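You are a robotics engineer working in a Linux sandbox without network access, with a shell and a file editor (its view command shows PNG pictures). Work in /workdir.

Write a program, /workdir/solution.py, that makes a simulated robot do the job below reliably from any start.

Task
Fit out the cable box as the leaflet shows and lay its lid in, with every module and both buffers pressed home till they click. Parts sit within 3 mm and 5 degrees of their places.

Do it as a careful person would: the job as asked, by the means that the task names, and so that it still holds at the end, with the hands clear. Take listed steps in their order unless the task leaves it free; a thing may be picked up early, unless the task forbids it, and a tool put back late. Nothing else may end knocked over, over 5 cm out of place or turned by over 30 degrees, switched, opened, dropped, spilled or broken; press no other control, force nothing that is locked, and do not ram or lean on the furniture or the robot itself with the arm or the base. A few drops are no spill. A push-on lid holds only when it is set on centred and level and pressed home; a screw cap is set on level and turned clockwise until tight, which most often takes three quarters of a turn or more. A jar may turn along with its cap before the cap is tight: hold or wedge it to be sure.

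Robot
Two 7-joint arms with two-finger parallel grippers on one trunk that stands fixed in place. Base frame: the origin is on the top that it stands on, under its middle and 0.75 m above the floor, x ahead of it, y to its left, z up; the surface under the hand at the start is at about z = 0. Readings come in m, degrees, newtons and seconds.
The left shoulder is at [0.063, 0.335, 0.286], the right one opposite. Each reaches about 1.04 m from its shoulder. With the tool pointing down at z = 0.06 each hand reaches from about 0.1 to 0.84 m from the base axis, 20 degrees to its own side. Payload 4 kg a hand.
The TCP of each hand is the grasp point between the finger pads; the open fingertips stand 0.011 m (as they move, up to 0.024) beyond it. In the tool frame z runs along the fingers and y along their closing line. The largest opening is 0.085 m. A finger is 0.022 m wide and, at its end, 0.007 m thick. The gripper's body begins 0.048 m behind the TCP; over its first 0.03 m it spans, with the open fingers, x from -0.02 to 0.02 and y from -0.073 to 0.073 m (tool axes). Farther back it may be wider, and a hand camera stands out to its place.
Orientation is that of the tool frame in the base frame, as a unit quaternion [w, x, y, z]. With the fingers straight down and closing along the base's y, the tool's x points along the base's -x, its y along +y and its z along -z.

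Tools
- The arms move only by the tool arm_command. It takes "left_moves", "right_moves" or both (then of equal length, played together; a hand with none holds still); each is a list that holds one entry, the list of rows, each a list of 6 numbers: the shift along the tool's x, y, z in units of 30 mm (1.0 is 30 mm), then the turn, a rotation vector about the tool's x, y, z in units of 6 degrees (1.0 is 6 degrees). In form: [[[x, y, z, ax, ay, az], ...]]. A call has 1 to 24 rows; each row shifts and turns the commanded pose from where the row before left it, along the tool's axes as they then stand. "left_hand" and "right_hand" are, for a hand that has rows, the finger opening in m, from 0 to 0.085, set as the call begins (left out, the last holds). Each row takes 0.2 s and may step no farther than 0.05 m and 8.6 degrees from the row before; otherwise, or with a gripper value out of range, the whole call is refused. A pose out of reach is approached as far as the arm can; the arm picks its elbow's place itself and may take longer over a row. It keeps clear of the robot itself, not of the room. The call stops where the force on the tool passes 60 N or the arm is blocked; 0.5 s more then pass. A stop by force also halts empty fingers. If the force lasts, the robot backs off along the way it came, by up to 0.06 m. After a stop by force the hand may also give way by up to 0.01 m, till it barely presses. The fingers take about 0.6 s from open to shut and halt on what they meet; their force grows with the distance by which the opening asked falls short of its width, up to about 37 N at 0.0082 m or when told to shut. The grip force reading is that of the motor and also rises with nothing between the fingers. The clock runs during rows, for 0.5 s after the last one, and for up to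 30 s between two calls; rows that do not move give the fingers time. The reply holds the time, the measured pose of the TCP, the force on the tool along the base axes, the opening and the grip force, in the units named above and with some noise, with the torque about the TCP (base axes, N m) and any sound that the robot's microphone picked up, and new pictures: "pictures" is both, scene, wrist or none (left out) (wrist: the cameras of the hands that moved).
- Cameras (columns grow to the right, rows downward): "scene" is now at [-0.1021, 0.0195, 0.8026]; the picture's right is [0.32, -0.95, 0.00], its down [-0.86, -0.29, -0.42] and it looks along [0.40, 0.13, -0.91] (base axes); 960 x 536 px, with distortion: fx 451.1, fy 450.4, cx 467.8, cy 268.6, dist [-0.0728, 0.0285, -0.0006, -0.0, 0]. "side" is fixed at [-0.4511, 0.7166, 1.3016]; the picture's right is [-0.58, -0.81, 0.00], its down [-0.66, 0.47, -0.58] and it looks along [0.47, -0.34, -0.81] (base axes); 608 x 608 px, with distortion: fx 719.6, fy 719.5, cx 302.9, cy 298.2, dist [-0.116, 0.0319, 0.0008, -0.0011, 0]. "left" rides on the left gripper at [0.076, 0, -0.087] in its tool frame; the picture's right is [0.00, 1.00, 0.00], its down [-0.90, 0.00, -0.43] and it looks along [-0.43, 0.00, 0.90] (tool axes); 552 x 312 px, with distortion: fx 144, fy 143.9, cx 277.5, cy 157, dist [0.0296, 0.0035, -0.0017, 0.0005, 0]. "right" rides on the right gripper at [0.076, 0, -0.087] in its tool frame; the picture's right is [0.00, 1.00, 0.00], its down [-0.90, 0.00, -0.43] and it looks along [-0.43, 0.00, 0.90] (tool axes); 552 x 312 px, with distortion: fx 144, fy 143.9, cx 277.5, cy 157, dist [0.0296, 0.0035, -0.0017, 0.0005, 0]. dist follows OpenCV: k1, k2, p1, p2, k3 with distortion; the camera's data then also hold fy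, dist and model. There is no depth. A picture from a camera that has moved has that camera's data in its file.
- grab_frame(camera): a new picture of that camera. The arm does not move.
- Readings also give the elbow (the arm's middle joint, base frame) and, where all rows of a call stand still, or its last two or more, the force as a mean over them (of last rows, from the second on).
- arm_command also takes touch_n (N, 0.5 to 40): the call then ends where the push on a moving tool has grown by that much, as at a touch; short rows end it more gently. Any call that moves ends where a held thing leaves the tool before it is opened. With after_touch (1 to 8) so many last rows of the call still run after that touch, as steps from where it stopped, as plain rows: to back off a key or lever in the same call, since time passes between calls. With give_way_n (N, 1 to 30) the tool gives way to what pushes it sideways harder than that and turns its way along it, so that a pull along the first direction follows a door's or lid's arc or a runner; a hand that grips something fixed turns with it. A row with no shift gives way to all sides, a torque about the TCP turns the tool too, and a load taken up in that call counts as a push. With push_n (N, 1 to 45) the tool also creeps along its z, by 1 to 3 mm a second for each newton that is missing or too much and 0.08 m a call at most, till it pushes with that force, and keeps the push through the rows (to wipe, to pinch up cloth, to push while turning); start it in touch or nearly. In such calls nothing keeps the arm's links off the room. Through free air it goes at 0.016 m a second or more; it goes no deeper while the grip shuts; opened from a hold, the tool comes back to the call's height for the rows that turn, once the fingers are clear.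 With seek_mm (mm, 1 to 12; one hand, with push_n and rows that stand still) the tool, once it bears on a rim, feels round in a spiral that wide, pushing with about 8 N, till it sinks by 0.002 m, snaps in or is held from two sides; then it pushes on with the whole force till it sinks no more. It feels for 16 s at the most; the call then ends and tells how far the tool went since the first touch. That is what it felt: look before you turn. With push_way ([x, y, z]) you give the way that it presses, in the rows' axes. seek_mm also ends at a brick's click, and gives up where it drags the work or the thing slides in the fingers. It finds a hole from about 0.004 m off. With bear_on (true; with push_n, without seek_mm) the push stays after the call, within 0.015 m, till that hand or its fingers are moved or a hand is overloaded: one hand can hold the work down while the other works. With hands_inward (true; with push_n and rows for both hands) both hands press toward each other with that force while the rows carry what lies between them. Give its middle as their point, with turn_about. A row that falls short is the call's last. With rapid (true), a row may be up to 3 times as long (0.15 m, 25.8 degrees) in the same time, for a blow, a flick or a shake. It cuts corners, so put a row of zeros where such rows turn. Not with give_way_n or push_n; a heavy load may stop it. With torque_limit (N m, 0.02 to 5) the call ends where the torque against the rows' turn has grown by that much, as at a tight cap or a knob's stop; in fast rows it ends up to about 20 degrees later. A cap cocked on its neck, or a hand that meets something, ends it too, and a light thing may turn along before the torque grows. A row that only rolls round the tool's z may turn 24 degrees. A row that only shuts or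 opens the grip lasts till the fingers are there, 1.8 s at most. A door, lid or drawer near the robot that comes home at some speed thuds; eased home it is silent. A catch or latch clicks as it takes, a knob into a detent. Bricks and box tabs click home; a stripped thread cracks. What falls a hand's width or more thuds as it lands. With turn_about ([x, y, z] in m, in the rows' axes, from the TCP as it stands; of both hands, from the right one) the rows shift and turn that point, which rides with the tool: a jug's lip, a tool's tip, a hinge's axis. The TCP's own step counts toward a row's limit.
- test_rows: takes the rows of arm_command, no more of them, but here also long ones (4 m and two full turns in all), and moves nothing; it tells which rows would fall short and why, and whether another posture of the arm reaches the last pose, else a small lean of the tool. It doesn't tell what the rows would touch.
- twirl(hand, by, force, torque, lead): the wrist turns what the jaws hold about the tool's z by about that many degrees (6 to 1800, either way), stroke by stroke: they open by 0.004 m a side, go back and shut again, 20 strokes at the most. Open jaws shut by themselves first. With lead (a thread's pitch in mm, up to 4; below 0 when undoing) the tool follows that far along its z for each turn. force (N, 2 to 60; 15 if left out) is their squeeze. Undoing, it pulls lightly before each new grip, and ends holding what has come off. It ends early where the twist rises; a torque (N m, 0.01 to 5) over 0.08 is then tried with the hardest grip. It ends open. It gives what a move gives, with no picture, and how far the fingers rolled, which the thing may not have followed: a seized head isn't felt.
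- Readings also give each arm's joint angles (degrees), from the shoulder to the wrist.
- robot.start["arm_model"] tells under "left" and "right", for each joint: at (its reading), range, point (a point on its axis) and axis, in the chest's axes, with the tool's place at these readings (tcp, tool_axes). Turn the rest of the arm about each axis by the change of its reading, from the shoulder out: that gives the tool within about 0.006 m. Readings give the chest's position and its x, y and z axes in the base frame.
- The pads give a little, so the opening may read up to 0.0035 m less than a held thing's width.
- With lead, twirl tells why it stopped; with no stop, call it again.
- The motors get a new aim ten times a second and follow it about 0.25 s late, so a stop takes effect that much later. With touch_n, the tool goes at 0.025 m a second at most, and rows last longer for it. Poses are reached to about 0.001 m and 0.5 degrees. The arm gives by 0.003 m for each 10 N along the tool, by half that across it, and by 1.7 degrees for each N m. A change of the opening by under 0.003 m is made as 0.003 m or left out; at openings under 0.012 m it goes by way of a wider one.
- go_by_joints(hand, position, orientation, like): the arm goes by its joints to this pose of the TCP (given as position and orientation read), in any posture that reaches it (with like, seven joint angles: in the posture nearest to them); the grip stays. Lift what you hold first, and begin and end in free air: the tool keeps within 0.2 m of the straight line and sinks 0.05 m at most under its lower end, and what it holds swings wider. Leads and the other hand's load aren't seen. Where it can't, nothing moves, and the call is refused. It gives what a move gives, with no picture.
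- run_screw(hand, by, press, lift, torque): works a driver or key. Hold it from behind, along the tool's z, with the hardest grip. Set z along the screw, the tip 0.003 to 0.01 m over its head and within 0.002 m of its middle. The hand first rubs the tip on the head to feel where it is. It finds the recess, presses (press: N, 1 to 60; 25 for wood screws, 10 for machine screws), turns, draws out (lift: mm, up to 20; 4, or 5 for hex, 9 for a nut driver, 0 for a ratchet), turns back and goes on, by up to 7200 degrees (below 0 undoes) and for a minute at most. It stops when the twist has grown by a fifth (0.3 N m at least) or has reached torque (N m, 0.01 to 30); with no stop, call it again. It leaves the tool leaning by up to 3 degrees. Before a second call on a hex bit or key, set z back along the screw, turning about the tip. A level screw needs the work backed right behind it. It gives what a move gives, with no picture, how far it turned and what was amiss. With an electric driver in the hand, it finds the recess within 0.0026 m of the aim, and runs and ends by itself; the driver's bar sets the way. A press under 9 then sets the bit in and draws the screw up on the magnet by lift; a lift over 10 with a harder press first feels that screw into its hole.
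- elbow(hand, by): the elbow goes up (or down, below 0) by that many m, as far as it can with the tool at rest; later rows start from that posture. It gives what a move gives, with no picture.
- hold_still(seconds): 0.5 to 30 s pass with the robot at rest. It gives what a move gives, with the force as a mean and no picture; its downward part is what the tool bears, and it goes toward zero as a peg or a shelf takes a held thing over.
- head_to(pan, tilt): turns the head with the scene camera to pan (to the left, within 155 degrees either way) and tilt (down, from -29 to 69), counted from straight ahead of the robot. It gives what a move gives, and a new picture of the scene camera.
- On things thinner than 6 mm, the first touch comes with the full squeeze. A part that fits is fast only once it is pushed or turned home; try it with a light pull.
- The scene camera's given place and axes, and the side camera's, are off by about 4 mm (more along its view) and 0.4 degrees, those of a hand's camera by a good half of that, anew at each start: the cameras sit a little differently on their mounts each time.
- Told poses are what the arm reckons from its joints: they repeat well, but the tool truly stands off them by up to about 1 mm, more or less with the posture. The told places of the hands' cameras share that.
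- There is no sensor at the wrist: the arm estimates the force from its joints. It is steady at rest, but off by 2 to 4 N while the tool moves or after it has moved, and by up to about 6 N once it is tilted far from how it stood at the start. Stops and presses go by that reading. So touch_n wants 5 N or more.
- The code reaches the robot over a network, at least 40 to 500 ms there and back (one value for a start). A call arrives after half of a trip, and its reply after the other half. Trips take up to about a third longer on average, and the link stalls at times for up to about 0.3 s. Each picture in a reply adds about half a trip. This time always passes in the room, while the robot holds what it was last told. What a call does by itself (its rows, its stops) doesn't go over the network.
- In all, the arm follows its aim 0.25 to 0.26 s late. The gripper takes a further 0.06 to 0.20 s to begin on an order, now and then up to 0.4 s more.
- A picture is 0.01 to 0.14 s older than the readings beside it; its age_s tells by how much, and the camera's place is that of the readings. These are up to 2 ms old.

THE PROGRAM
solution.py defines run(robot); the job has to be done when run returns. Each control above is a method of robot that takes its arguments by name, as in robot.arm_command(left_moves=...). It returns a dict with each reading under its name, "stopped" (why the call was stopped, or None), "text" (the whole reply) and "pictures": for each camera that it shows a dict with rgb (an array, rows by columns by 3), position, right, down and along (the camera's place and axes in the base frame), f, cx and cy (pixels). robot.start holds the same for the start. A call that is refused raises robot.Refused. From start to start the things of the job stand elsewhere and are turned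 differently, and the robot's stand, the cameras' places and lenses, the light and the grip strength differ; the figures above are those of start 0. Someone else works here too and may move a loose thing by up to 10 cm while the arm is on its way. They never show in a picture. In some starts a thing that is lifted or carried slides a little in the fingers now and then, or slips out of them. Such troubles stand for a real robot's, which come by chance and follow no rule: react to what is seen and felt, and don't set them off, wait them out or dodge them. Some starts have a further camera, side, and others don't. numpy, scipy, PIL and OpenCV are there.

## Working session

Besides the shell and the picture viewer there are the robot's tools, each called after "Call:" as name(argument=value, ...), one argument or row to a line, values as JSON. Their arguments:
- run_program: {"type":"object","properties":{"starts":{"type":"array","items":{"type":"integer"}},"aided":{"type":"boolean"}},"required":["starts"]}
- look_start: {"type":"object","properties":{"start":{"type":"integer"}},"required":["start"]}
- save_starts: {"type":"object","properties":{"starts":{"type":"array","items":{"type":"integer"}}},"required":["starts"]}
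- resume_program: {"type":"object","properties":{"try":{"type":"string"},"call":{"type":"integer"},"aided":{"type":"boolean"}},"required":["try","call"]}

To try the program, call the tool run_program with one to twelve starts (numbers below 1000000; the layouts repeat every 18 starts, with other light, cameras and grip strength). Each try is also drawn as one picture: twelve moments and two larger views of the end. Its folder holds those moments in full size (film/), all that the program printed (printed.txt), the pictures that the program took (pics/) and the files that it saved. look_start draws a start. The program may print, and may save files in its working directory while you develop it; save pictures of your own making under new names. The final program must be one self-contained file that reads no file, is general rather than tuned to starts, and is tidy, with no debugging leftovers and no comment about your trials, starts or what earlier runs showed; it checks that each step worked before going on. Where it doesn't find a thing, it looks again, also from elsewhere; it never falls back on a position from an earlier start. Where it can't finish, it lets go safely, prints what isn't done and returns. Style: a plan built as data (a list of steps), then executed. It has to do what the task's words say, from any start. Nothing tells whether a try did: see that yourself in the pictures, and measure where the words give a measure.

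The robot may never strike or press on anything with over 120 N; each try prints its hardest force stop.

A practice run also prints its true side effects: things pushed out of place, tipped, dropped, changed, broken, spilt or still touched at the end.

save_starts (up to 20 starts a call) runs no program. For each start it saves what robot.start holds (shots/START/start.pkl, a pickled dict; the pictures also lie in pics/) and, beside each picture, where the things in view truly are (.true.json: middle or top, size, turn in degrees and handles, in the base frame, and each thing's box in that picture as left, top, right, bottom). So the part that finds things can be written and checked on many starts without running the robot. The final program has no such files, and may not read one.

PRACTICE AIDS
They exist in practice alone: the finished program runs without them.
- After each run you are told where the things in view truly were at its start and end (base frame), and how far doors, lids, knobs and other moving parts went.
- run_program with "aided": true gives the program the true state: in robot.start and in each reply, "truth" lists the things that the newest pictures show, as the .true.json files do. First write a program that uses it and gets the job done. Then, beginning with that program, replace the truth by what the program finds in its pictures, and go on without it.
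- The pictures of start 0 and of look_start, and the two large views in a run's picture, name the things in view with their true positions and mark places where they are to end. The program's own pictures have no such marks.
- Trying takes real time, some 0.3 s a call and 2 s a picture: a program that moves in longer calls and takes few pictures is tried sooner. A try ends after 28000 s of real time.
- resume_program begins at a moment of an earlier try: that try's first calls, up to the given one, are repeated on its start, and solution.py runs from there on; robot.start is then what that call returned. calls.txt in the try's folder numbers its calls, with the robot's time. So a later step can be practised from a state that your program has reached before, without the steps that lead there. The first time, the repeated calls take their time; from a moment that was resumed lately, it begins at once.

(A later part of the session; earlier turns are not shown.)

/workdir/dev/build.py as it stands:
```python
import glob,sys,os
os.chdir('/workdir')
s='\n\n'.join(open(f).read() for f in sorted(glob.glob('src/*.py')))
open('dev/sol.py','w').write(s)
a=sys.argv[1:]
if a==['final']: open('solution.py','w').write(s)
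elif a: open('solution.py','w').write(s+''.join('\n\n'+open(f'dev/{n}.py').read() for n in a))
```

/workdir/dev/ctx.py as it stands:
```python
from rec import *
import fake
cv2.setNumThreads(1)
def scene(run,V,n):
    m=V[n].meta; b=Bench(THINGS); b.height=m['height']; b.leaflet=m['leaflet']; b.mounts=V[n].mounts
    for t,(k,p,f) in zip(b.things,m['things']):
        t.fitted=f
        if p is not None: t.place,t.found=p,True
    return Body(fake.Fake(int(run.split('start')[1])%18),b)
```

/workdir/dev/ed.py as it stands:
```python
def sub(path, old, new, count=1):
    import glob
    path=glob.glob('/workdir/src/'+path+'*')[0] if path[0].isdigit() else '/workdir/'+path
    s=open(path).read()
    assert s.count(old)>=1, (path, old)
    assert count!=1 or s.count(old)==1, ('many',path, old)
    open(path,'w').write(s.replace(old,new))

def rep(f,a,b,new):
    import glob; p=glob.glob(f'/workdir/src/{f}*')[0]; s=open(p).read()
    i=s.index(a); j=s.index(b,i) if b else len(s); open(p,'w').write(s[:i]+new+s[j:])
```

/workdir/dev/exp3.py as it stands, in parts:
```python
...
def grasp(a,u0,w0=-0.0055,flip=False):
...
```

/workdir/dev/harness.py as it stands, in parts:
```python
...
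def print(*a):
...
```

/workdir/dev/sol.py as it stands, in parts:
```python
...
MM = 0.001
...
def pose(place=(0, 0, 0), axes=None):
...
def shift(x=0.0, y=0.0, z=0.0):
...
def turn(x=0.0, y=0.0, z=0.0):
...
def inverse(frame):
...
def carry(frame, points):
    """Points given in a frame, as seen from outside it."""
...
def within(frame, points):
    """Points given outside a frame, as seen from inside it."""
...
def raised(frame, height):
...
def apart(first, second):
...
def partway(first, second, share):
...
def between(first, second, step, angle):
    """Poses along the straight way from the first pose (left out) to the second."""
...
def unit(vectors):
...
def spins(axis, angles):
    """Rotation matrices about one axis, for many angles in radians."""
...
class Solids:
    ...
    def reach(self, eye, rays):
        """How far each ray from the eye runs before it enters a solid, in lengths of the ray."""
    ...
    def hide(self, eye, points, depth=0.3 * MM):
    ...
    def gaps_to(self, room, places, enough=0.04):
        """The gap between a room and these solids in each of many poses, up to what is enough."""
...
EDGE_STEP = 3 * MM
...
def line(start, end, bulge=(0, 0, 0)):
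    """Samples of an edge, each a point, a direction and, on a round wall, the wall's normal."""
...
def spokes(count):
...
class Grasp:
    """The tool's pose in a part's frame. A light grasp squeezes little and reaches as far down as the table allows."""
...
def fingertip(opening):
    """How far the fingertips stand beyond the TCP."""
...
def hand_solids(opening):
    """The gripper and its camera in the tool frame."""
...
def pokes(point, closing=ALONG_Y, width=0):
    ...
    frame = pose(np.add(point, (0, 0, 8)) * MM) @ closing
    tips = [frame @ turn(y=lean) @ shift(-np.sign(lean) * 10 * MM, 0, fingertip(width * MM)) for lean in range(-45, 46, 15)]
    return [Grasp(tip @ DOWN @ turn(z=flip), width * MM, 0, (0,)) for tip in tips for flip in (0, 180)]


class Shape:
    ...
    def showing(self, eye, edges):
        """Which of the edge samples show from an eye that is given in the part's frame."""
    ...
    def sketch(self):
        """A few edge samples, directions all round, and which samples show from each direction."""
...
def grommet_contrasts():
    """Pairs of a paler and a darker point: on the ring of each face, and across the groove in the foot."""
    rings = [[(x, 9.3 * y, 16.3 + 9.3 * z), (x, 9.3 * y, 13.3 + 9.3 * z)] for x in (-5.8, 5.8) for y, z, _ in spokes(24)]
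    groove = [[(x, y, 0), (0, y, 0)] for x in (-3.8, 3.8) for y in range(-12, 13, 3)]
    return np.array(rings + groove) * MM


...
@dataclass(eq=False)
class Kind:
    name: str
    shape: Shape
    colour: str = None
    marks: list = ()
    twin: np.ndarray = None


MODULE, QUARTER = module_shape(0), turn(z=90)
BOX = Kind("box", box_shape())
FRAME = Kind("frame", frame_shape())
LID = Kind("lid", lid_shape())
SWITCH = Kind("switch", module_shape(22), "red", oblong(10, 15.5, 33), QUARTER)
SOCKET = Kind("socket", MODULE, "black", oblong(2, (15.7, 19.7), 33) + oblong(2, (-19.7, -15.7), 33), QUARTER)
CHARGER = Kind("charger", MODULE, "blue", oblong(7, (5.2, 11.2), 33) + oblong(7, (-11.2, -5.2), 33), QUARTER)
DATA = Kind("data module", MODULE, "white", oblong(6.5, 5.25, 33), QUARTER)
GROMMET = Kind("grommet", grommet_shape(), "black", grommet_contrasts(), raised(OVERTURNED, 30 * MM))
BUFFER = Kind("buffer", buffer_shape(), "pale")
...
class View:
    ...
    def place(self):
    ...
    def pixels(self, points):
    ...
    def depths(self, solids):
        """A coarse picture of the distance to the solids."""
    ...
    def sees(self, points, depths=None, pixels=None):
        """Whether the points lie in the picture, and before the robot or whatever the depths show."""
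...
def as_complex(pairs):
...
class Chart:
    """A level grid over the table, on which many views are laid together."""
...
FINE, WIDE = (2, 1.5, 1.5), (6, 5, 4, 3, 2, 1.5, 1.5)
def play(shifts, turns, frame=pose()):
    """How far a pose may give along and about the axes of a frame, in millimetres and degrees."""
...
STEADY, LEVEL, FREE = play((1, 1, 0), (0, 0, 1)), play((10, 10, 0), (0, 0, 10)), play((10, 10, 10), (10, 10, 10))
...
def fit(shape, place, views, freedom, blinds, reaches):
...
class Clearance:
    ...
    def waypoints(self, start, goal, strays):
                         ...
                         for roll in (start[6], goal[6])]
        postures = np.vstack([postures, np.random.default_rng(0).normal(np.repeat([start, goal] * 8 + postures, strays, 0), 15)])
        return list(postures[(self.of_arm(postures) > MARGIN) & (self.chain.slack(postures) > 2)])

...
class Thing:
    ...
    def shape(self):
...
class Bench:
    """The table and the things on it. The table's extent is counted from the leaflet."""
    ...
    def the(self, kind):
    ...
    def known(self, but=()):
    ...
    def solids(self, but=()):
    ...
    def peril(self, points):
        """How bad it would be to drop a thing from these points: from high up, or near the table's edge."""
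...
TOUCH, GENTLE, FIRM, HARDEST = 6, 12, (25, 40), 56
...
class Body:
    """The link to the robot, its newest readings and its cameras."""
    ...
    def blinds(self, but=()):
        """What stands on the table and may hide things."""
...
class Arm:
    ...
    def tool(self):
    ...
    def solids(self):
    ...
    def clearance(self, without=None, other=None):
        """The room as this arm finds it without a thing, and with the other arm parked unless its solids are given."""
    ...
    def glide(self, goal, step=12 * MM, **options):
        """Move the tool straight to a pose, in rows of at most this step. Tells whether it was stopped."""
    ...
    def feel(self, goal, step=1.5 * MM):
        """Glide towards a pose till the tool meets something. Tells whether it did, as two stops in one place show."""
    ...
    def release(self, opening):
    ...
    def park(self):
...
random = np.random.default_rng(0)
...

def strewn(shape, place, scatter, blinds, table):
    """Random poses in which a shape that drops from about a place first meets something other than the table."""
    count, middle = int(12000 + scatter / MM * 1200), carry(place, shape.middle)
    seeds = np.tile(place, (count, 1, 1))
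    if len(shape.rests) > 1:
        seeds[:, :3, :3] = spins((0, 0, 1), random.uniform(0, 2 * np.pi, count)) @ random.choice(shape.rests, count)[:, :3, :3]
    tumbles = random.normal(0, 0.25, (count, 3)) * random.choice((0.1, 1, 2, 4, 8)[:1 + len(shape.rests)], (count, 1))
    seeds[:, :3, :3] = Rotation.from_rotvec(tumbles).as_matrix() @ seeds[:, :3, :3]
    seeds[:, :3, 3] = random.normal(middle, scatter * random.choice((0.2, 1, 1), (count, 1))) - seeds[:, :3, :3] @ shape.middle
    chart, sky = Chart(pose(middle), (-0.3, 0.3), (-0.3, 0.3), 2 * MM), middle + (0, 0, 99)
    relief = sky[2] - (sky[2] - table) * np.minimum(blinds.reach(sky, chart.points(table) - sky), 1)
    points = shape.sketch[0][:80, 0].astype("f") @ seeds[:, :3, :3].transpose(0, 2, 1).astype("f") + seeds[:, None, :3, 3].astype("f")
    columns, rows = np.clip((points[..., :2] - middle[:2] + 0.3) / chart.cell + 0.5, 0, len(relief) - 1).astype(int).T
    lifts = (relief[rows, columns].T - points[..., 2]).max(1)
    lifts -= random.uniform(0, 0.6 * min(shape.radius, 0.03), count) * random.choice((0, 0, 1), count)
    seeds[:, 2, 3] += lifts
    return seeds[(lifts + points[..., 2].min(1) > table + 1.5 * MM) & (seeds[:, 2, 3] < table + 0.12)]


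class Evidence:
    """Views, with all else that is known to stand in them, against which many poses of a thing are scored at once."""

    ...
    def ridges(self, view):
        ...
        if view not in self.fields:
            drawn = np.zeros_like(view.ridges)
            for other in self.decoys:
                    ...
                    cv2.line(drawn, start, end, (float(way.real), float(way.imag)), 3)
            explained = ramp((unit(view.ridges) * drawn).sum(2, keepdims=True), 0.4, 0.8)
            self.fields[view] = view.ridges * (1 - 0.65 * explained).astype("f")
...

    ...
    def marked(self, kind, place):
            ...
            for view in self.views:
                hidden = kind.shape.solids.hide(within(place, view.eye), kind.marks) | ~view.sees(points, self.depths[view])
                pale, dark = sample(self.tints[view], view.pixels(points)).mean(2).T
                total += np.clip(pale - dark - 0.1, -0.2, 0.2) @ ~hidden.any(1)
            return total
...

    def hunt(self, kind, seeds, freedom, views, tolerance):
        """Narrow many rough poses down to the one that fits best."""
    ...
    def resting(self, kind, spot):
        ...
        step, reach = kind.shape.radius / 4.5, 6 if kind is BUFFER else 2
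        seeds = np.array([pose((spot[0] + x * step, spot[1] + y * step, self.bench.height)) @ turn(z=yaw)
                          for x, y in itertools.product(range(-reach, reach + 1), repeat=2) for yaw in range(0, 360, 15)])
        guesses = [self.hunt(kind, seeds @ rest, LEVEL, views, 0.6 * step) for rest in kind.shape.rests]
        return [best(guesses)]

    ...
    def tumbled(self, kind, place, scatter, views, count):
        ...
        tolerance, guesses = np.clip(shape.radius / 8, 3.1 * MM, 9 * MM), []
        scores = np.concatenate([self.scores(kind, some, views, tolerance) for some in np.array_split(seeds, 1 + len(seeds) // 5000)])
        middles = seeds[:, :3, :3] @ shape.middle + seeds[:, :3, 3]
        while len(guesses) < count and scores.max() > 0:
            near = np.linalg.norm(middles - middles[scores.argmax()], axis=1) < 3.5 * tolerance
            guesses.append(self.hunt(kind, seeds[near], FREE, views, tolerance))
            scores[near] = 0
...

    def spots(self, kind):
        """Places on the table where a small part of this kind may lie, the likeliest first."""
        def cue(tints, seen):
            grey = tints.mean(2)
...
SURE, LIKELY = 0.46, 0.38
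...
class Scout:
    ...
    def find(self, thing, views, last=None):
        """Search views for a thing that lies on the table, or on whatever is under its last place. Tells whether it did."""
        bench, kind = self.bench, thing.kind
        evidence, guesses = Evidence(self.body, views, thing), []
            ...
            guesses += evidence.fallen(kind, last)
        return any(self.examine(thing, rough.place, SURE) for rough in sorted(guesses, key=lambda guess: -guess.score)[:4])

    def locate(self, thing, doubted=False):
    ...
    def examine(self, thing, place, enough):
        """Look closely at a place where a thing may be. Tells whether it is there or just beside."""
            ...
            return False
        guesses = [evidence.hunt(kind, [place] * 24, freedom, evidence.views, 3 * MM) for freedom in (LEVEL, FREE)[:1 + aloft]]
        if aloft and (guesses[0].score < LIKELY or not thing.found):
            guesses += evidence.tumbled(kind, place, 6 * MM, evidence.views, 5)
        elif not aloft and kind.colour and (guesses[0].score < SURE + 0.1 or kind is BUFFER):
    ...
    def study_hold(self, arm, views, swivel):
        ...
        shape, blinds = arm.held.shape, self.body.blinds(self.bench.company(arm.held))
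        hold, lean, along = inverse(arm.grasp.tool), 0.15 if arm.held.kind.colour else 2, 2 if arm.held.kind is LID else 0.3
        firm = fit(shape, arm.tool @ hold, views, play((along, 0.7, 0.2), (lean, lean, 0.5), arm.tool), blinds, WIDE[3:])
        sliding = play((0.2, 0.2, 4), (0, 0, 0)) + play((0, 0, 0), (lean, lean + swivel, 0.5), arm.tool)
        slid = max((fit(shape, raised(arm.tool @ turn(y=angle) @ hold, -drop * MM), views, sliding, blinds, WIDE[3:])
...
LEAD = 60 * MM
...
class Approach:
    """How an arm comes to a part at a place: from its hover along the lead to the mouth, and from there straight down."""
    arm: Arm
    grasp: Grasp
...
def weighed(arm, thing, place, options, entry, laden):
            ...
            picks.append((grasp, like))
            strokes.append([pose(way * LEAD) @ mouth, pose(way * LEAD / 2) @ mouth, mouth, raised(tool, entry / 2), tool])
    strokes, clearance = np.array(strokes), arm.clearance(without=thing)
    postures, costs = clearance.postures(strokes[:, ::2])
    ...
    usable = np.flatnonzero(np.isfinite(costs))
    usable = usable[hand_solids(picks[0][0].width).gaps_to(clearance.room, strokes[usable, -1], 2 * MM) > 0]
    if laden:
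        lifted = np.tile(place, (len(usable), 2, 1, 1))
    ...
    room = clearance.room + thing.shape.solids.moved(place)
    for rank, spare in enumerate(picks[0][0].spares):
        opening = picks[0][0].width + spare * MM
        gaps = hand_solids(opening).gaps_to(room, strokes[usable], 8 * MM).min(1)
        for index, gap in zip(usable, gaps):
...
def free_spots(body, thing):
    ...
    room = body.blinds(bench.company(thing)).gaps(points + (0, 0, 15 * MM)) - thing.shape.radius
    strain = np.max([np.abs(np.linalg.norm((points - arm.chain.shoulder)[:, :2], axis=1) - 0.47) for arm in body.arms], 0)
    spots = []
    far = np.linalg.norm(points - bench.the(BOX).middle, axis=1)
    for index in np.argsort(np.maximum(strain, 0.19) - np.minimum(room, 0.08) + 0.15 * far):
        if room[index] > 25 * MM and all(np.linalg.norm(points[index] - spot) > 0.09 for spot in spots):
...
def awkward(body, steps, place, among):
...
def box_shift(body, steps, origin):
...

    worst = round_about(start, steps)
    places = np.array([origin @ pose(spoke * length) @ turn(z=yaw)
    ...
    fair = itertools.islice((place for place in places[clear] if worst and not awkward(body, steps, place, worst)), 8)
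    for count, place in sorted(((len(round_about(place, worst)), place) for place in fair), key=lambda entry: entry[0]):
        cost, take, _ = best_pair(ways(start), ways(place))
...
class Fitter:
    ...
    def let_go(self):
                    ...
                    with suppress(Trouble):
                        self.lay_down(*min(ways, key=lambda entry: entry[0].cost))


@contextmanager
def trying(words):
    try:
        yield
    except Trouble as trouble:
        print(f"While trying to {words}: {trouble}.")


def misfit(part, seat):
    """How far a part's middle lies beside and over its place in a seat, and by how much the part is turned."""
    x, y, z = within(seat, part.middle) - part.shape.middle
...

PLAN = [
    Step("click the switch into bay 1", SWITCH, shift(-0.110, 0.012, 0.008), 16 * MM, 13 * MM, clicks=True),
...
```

```bash
cd /workdir/dev && python - <<'E'
from ed import sub, rep
sub('25','''    tips = [frame @ turn(y=lean) @ shift(-np.sign(lean) * 10 * MM, 0, fingertip(width * MM)) for lean in range(-45, 46, 15)]
''','''    tips = [frame @ turn(y=lean) @ shift(-np.sign(lean) * 10 * MM, 0, fingertip(width * MM))
            for lean in range(-45, 46, 15)]
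''')
sub('25','''    rings = [[(x, 9.3 * y, 16.3 + 9.3 * z), (x, 9.3 * y, 13.3 + 9.3 * z)] for x in (-5.8, 5.8) for y, z, _ in spokes(24)]
''','''    rings = [[(x, 9.3 * y, middle + 9.3 * z) for middle in (16.3, 13.3)] for x in (-5.8, 5.8) for y, z, _ in spokes(24)]
''')
sub('45','''        postures = np.vstack([postures, np.random.default_rng(0).normal(np.repeat([start, goal] * 8 + postures, strays, 0), 15)])
''','''        centres = np.repeat([start, goal] * 8 + postures, strays, 0)
        postures = np.vstack([postures, np.random.default_rng(0).normal(centres, 15)])
''')
rep('62','def strewn(','class Evidence','''def strewn(shape, place, scatter, blinds, table):
    """Random poses in which a shape that drops from about a place first meets something other than the table."""
    count, middle = int(12000 + scatter / MM * 1200), carry(place, shape.middle)
    seeds = np.tile(place, (count, 1, 1))
    axes, origins = seeds[:, :3, :3], seeds[:, :3, 3]
    if len(shape.rests) > 1:
        axes[:] = spins((0, 0, 1), random.uniform(0, 2 * np.pi, count)) @ random.choice(shape.rests, count)[:, :3, :3]
    tumbles = random.normal(0, 0.25, (count, 3)) * random.choice((0.1, 1, 2, 4, 8)[:1 + len(shape.rests)], (count, 1))
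    axes[:] = Rotation.from_rotvec(tumbles).as_matrix() @ axes
    origins[:] = random.normal(middle, scatter * random.choice((0.2, 1, 1), (count, 1))) - axes @ shape.middle
    chart, sky = Chart(pose(middle), (-0.3, 0.3), (-0.3, 0.3), 2 * MM), middle + (0, 0, 99)
    relief = sky[2] - (sky[2] - table) * np.minimum(blinds.reach(sky, chart.points(table) - sky), 1)
    points = shape.sketch[0][:80, 0].astype("f") @ axes.transpose(0, 2, 1).astype("f") + origins[:, None].astype("f")
    columns, rows = np.clip((points[..., :2] - middle[:2] + 0.3) / chart.cell + 0.5, 0, len(relief) - 1).astype(int).T
    lifts = (relief[rows, columns].T - points[..., 2]).max(1)
    lifts -= random.uniform(0, 0.6 * min(shape.radius, 0.03), count) * random.choice((0, 0, 1), count)
    origins[:, 2] += lifts
    return seeds[(lifts + points[..., 2].min(1) > table + 1.5 * MM) & (origins[:, 2] < table + 0.12)]


''')
rep('62','''            drawn = np.zeros_like(view.ridges)''','''            explained =''','''            drawn, depths = np.zeros_like(view.ridges), cv2.dilate(self.depths[view], None) + 4 * MM
            for other in self.decoys:
                edges = other.shape.edges[other.shape.showing(within(other.place, view.eye), other.shape.edges)]
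                edges = edges[view.sees(carry(other.place, edges[:, 0]), depths)]
                ends = view.pixels(carry(other.place, edges[:, :1] + edges[:, 1:2] * EDGE_STEP * [[-0.5], [0.5]]))
                for (start, end), way in zip(ends.round().astype(int), as_complex(unit(ends[:, 1] - ends[:, 0])) ** 2):
                    cv2.line(drawn, start, end, (float(way.real), float(way.imag)), 3)
''')
sub('62','''                hidden = kind.shape.solids.hide(within(place, view.eye), kind.marks) | ~view.sees(points, self.depths[view])
''','''                hidden = kind.shape.solids.hide(within(place, view.eye), kind.marks)
                hidden |= ~view.sees(points, self.depths[view])
''')
sub('62','''        seeds = np.array([pose((spot[0] + x * step, spot[1] + y * step, self.bench.height)) @ turn(z=yaw)
                          for x, y in itertools.product(range(-reach, reach + 1), repeat=2) for yaw in range(0, 360, 15)])
''','''        offsets = np.arange(-reach, reach + 1) * step
        seeds = np.array([pose((spot[0] + x, spot[1] + y, self.bench.height)) @ turn(z=yaw)
                          for x, y, yaw in itertools.product(offsets, offsets, range(0, 360, 15))])
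''')
sub('62','''        scores = np.concatenate([self.scores(kind, some, views, tolerance) for some in np.array_split(seeds, 1 + len(seeds) // 5000)])
''','''        batches = np.array_split(seeds, 1 + len(seeds) // 5000)
        scores = np.concatenate([self.scores(kind, batch, views, tolerance) for batch in batches])
''')
sub('62','''guesses.append(self.hunt(kind, seeds[near], FREE, views, tolerance))''','''guesses.append(self.hunt(kind, seeds[near][:30000], FREE, views, tolerance))''')
sub('62','def cue(tints, seen):','def cue(tints, _):')
sub('64','''        """Search views for a thing that lies on the table, or on whatever is under its last place. Tells whether it did."""
''','''        """Search views for a thing on the table, or on whatever is under its last place. Tells whether it is found."""
''')
sub('64','''        return any(self.examine(thing, rough.place, SURE) for rough in sorted(guesses, key=lambda guess: -guess.score)[:4])
''','''        guesses.sort(key=lambda guess: -guess.score)
        return any(self.examine(thing, rough.place, SURE) for rough in guesses[:4])
''')
sub('64','''        guesses = [evidence.hunt(kind, [place] * 24, freedom, evidence.views, 3 * MM) for freedom in (LEVEL, FREE)[:1 + aloft]]
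''','''        guesses = [evidence.hunt(kind, [place] * 24, freedom, evidence.views, 3 * MM)
                   for freedom in ((LEVEL, FREE) if aloft else (LEVEL,))]
''')
sub('64','''        hold, lean, along = inverse(arm.grasp.tool), 0.15 if arm.held.kind.colour else 2, 2 if arm.held.kind is LID else 0.3
        firm = fit(shape, arm.tool @ hold, views, play((along, 0.7, 0.2), (lean, lean, 0.5), arm.tool), blinds, WIDE[3:])
''','''        hold, lean = inverse(arm.grasp.tool), 0.15 if arm.held.kind.colour else 2
        gripped = play((2 if arm.held.kind is LID else 0.3, 0.7, 0.2), (lean, lean, 0.5), arm.tool)
        firm = fit(shape, arm.tool @ hold, views, gripped, blinds, WIDE[3:])
''')
sub('70','''    """How an arm comes to a part at a place: from its hover along the lead to the mouth, and from there straight down."""
''','''    """How an arm comes to a part at a place: from its hover along the lead to the mouth, then straight down."""
''')
sub('70','''    usable = usable[hand_solids(picks[0][0].width).gaps_to(clearance.room, strokes[usable, -1], 2 * MM) > 0]
''','''    width, spares = picks[0][0].width, picks[0][0].spares
    usable = usable[hand_solids(width).gaps_to(clearance.room, strokes[usable, -1], 2 * MM) > 0]
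''')
sub('70','''    for rank, spare in enumerate(picks[0][0].spares):
        opening = picks[0][0].width + spare * MM
''','''    for rank, spare in enumerate(spares):
        opening = width + spare * MM
''')
sub('70','''            strokes.append([pose(way * LEAD) @ mouth, pose(way * LEAD / 2) @ mouth, mouth, raised(tool, entry / 2), tool])
''','''            strokes.append([pose(way * lead) @ mouth for lead in (LEAD, LEAD / 2, 0)] + [raised(tool, entry / 2), tool])
''')
sub('70','''    strain = np.max([np.abs(np.linalg.norm((points - arm.chain.shoulder)[:, :2], axis=1) - 0.47) for arm in body.arms], 0)
    spots = []
    far = np.linalg.norm(points - bench.the(BOX).middle, axis=1)
''','''    reaches = np.array([np.linalg.norm((points - arm.chain.shoulder)[:, :2], axis=1) for arm in body.arms])
    strain, far = np.abs(reaches - 0.47).max(0), np.linalg.norm(points - bench.the(BOX).middle, axis=1)
    spots = []
''')
E
cd /workdir; awk 'length>120 {print FILENAME": "FNR": "$0}' src/*.py; grep -n "kind.colour" src/*.py | cut -c1-170
```

```text
src/70_grasps.py: 134:     """Poses of the shut hand, in a thing's frame, from which it can shove the thing along a way or drag it by its top."""
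src/70_grasps.py: 148:     for far, way in itertools.product((20, 45, 90, 160), sorted(spokes(36), key=lambda way: -abs(way @ thing.place[:3, 2]))):
src/70_grasps.py: 154:         grasps = [Grasp(tool, 0, 0, (0,)) for tool in tools[hand_solids(0).gaps_to(room, places[:, None] @ tools, 2 * MM).min(0) > MM]]
src/70_grasps.py: 191:              and box.shape.solids.gaps_to(room, np.array(between(start, place, 10 * MM, 6))).min() > 2 * MM for place in places]
src/75_work.py: 226:         if part.kind.colour and any(arm.glide(goal, 5 * MM, touch_n=GENTLE) for goal in (mouth, partway(mouth, hover, 0.2))):
src/80_plan.py: 14:     Step("click a buffer into the left hole", BUFFER, shift(-0.130, -0.035, 0.043), 5.7 * MM, 3.5 * MM, clicks=True, ledge=5.5 * MM),
src/80_plan.py: 15:     Step("click a buffer into the right hole", BUFFER, shift(0.130, -0.035, 0.043), 5.7 * MM, 3.5 * MM, clicks=True, ledge=5.5 * MM),
src/62_search.py:83:        self.decoys = [] if thing.found or not thing.kind.colour else bench.known()
src/62_search.py:176:            if kind.colour:
src/62_search.py:179:                agreeing = (seen * tinted(kind.colour, sample(self.tints[view], pixels))).sum(1) / (seen.sum(1) + 0.5)
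src/62_search.py:264:            if kind.colour == "pale":
src/62_search.py:266:            if kind.colour == "white":
src/62_search.py:268:            return tinted(kind.colour, tints)
src/64_scout.py:25:            if not thing.kind.colour:
src/64_scout.py:82:        if not kind.colour:
src/64_scout.py:86:        for spot in evidence.spots(kind)[:24] if kind.colour else ():
src/64_scout.py:125:        elif not aloft and kind.colour and (guesses[0].score < SURE + 0.1 or kind is BUFFER):
src/64_scout.py:158:        if thing.kind.colour and apart(guess.place, thing.place) < 4.5 * MM:
src/64_scout.py:165:        hold, lean = inverse(arm.grasp.tool), 0.15 if arm.held.kind.colour else 2
src/70_grasps.py:110:        if thing.kind.colour and body.bench.aloft(thing.shape, thing.place):
src/75_work.py:81:        black = step.kind.colour == "black"
src/75_work.py:226:        if part.kind.colour and any(arm.glide(goal, 5 * MM, touch_n=GENTLE) for goal in (mouth, partway(mouth, hover, 0.2))):
src/75_work.py:248:        if part.kind.colour:
src/75_work.py:262:            views = [arm.look()] + ([] if step.kind.colour else self.body.overview())
```

```bash
cd /workdir/dev && python - <<'E'
from ed import sub, rep
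sub('25','''class Kind:
    name: str
    shape: Shape
    colour: str = None
    marks: list = ()
    twin: np.ndarray = None
''','''class Kind:
    """A kind of part. Turned by its twin it has the same outline, and only its marks tell the two poses apart."""
    name: str
    shape: Shape
    colour: str = None
    marks: list = ()
    twin: np.ndarray = None

    @property
    def small(self):
        return self.shape.radius < 0.1
''')
sub('62','if thing.found or not thing.kind.colour else bench.known()','if thing.found or not thing.kind.small else bench.known()')
sub('64','if not thing.kind.colour:','if not thing.kind.small:')
sub('64','        if not kind.colour:','        if not kind.small:')
sub('64','[:24] if kind.colour else','[:24] if kind.small else')
sub('64','not aloft and kind.colour and','not aloft and kind.small and')
sub('64','if thing.kind.colour and apart','if thing.kind.small and apart')
sub('64','0.15 if arm.held.kind.colour else 2','0.15 if arm.held.kind.small else 2')
sub('70','if thing.kind.colour and body','if thing.kind.small and body')
sub('75','''        if part.kind.colour and any(arm.glide(goal, 5 * MM, touch_n=GENTLE) for goal in (mouth, partway(mouth, hover, 0.2))):
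''','''        goals = (mouth, partway(mouth, hover, 0.2)) if part.kind.small else ()
        if any(arm.glide(goal, 5 * MM, touch_n=GENTLE) for goal in goals):
''')
sub('75','        if part.kind.colour:','        if part.kind.small:')
sub('75','[] if step.kind.colour else','[] if step.kind.small else')
sub('70','''"""Poses of the shut hand, in a thing's frame, from which it can shove the thing along a way or drag it by its top."""''',
 '''"""Poses of the shut hand, in a thing's frame, for shoving the thing along a way or dragging it by its top."""''')
sub('70','''    for far, way in itertools.product((20, 45, 90, 160), sorted(spokes(36), key=lambda way: -abs(way @ thing.place[:3, 2]))):
''','''    ways = sorted(spokes(36), key=lambda way: -abs(way @ thing.place[:3, 2]))
    for far, way in itertools.product((20, 45, 90, 160), ways):
''')
sub('70','''        grasps = [Grasp(tool, 0, 0, (0,)) for tool in tools[hand_solids(0).gaps_to(room, places[:, None] @ tools, 2 * MM).min(0) > MM]]
''','''        clear = hand_solids(0).gaps_to(room, places[:, None] @ tools, 2 * MM).min(0) > MM
        grasps = [Grasp(tool, 0, 0, (0,)) for tool in tools[clear]]
''')
rep('70','''    worst = round_about(start, steps)''','''    for count, place in sorted''','''    def clear(place):
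        passing = np.array(between(start, place, 10 * MM, 6))
        gaps = box.shape.solids.gaps_to(room, passing)
        return bench.peril(carry(place, box.shape.corners)).max() < 8 and gaps[-1] > 12 * MM and gaps.min() > 2 * MM

    worst = round_about(start, steps)
    places = [origin @ pose(spoke * length) @ turn(z=yaw)
              for yaw in (0, 12, -12, 24, -24) for length in (0.025, 0.04) for spoke in spokes(12) if worst]
    fair = itertools.islice((place for place in places if clear(place) and not awkward(body, steps, place, worst)), 8)
''')
rep('80','PLAN = [',None,'''MODULE_FIT = dict(entry=16 * MM, catch=13 * MM, clicks=True)
GROMMET_FIT = dict(entry=30 * MM, catch=9 * MM)
FRAME_FIT = dict(entry=15 * MM, catch=6 * MM)
BUFFER_FIT = dict(entry=5.7 * MM, catch=3.5 * MM, clicks=True, ledge=5.5 * MM)
LID_FIT = dict(entry=4 * MM, catch=3.2 * MM, flush=True)

PLAN = [
    Step("click the switch into bay 1", SWITCH, shift(-0.110, 0.012, 0.008), **MODULE_FIT),
    Step("click a socket into bay 2", SOCKET, shift(-0.055, 0.012, 0.008), **MODULE_FIT),
    Step("click a socket into bay 3", SOCKET, shift(0.0, 0.012, 0.008), **MODULE_FIT),
    Step("click the charger into bay 4", CHARGER, shift(0.055, 0.012, 0.008), **MODULE_FIT),
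    Step("click the data module into bay 5", DATA, shift(0.110, 0.012, 0.008), **MODULE_FIT),
    Step("slide a grommet into the left notch", GROMMET, shift(-0.1585, 0.0, 0.028), **GROMMET_FIT),
    Step("slide a grommet into the right notch", GROMMET, shift(0.1585, 0.0, 0.028), **GROMMET_FIT),
    Step("set the frame on the box", FRAME, shift(0.0, 0.0, 0.043), **FRAME_FIT),
    Step("click a buffer into the left hole", BUFFER, shift(-0.130, -0.035, 0.043), **BUFFER_FIT),
    Step("click a buffer into the right hole", BUFFER, shift(0.130, -0.035, 0.043), **BUFFER_FIT),
    Step("lay the lid into the frame", LID, shift(0.0, 0.010, 0.061), **LID_FIT),
]


def run(robot):
    fitter = Fitter(Body(robot, Bench(THINGS)))
    steps = list(PLAN)
    try:
        fitter.prepare()
        while steps:
            fitter.make_room(steps)
            fitter.carry_out(steps[0])
            print(f"Done: {steps.pop(0).words}.")
    except Exception as reason:  # Whatever has gone wrong, the hands are still to let go safely.
        print(f"Stopped: {reason}.")
        for step in steps:
            print(f"Not done: {step.words}.")
    fitter.withdraw()
''')
sub('75','''                        self.lay_down(*min(ways, key=lambda entry: entry[0].cost))
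''','''                        self.lay_down(*min(ways, key=lambda entry: entry[0].cost))

    def withdraw(self):
        """Lay down what is still held, if need be on whatever is under it, and take the hands clear."""
        self.let_go()
        for arm in self.body.arms:
            with suppress(Trouble):
                if arm.held and arm.feel(raised(arm.tool, self.bench.height - arm.tool[2, 3]), 5 * MM):
                    arm.release(arm.opening + 8 * MM)
                    arm.glide(raised(arm.tool, LEAD))
                if not arm.held and self.bench.leaflet is not None:
                    arm.park()
''')
E
cd /workdir; awk 'length>120 {print FILENAME": "FNR": "$0}' src/*.py; python dev/build.py; cd dev; OMP_NUM_THREADS=1 python -c "
import sol
print([(k.name,k.small) for k in sol.THINGS])"; cat t_cases.py | head -40; cat t_room.py | head -30
```

```text
[('box', np.False_), ('frame', np.False_), ('lid', np.False_), ('switch', np.True_), ('charger', np.True_), ('buffer holder', np.True_), ('socket', np.True_), ('socket', np.True_), ('grommet', np.True_), ('grommet', np.True_), ('data module', np.True_), ('buffer', np.True_), ('buffer', np.True_)]
from ctx import *
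import time,sys,os
if os.path.exists('y_try.py') and 'new' in sys.argv:
    import sol; exec(open('y_try.py').read(),sol.__dict__); from sol import *
for f in sorted(glob.glob('cases/*.pkl')):
    run,name,last,p,vs=pickle.load(open(f,'rb'))
    if '84_1031' in f: p=np.array([434,-255,4])*MM
    if '84_138' in f: continue
    for v in vs: v.mounts=defaultdict(pose,v.mounts)
    body=scene(run,vs,-1); b=body.bench; sc=Scout(body); sc.refit(b.host,vs)
    thing=next(t for t in b.things if t.kind.name==name and not t.found); t0=time.time()
    try: ev=Evidence(body,vs,thing)
    except AttributeError: ev=Evidence(b,vs,body.blinds())
    gs=ev.fallen(thing.kind,last)
    print(f[6:-4],name,'%.0fs'%(time.time()-t0),' '.join('%s%.2f'%('*' if np.linalg.norm(carry(g.place,thing.shape.middle)-p)<6*MM else '~' if np.linalg.norm(carry(g.place,thing.shape.middle)-p)<20*MM else '',g.score) for g in gs),flush=True)
from fake import *
for n in sorted(LP):
    s=start(n); L=LP[n]
    print(n,[ (within(L,np.array(s[h+'_position']))[:2]*1e3).round().astype(int).tolist() for h in HANDS],[(within(L,np.array([.06,y,0]))[:2]*1e3).round().astype(int).tolist() for y in (.335,-.335)],end=' ; ')
```

```bash
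cd /workdir/dev && (OMP_NUM_THREADS=1 timeout 550 python t_cases.py 2>&1 | cut -c1-110 > o1.txt &  OMP_NUM_THREADS=1 timeout 550 python t_plan.py 4 9 2>&1 | cut -c1-140 > o2.txt; wait); cat o1.txt; cat o2.txt
```

```text
023_start41_206 socket 18s 0.23 *0.54
023_start41_514 grommet 15s 0.15 0.17 *0.53 0.30 0.21
023_start42_364 charger 17s *0.64
023_start42_891 buffer 69s 0.27 0.32 *0.54
023_start50_1047 lid 18s 0.35 0.42 *0.49 ~0.43
023_start50_138 switch 21s *0.60
036_start81_548 grommet 16s 0.36 *0.55 0.30 0.30 ~0.31
036_start82_1213 grommet 16s *0.56 0.31 0.33
036_start82_249 socket 19s 0.20 *0.55 0.20 0.24 0.24
036_start82_893 socket 17s ~0.39 *0.53 0.22 0.33 0.29
036_start83_188 switch 18s *0.73
036_start83_354 socket 19s 0.22 *0.48 0.19
036_start83_560 charger 18s *0.70
036_start84_1031 buffer 24s 0.00 0.40 0.00 0.45 0.28
036_start84_326 socket 19s 0.25 *0.51 0.23 0.28 0.19
036_start85_586 grommet 16s 0.18 0.22 0.21 0.33 0.27 0.26 0.30 0.17
4 70s gr [z154 b45] R0.3/1.3@15 | bu L1.7/1.7 R2.9/1.8@30 | bu L3.0/1.7 R2.9/2.0@30
9 169s SHIFT (-25.0 -0.0 0.0 | yaw 0.0 tilt 0.0) 40s | SHIFT (-0.0 -25.0 0.0 | yaw 0.0 tilt 0.0) 71s | bu R1.4/1.3 R2.2/2.0@30 | bu L3.0/2.6
```

```bash
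cd /workdir && python dev/build.py harness
```

```text
(no output)
```

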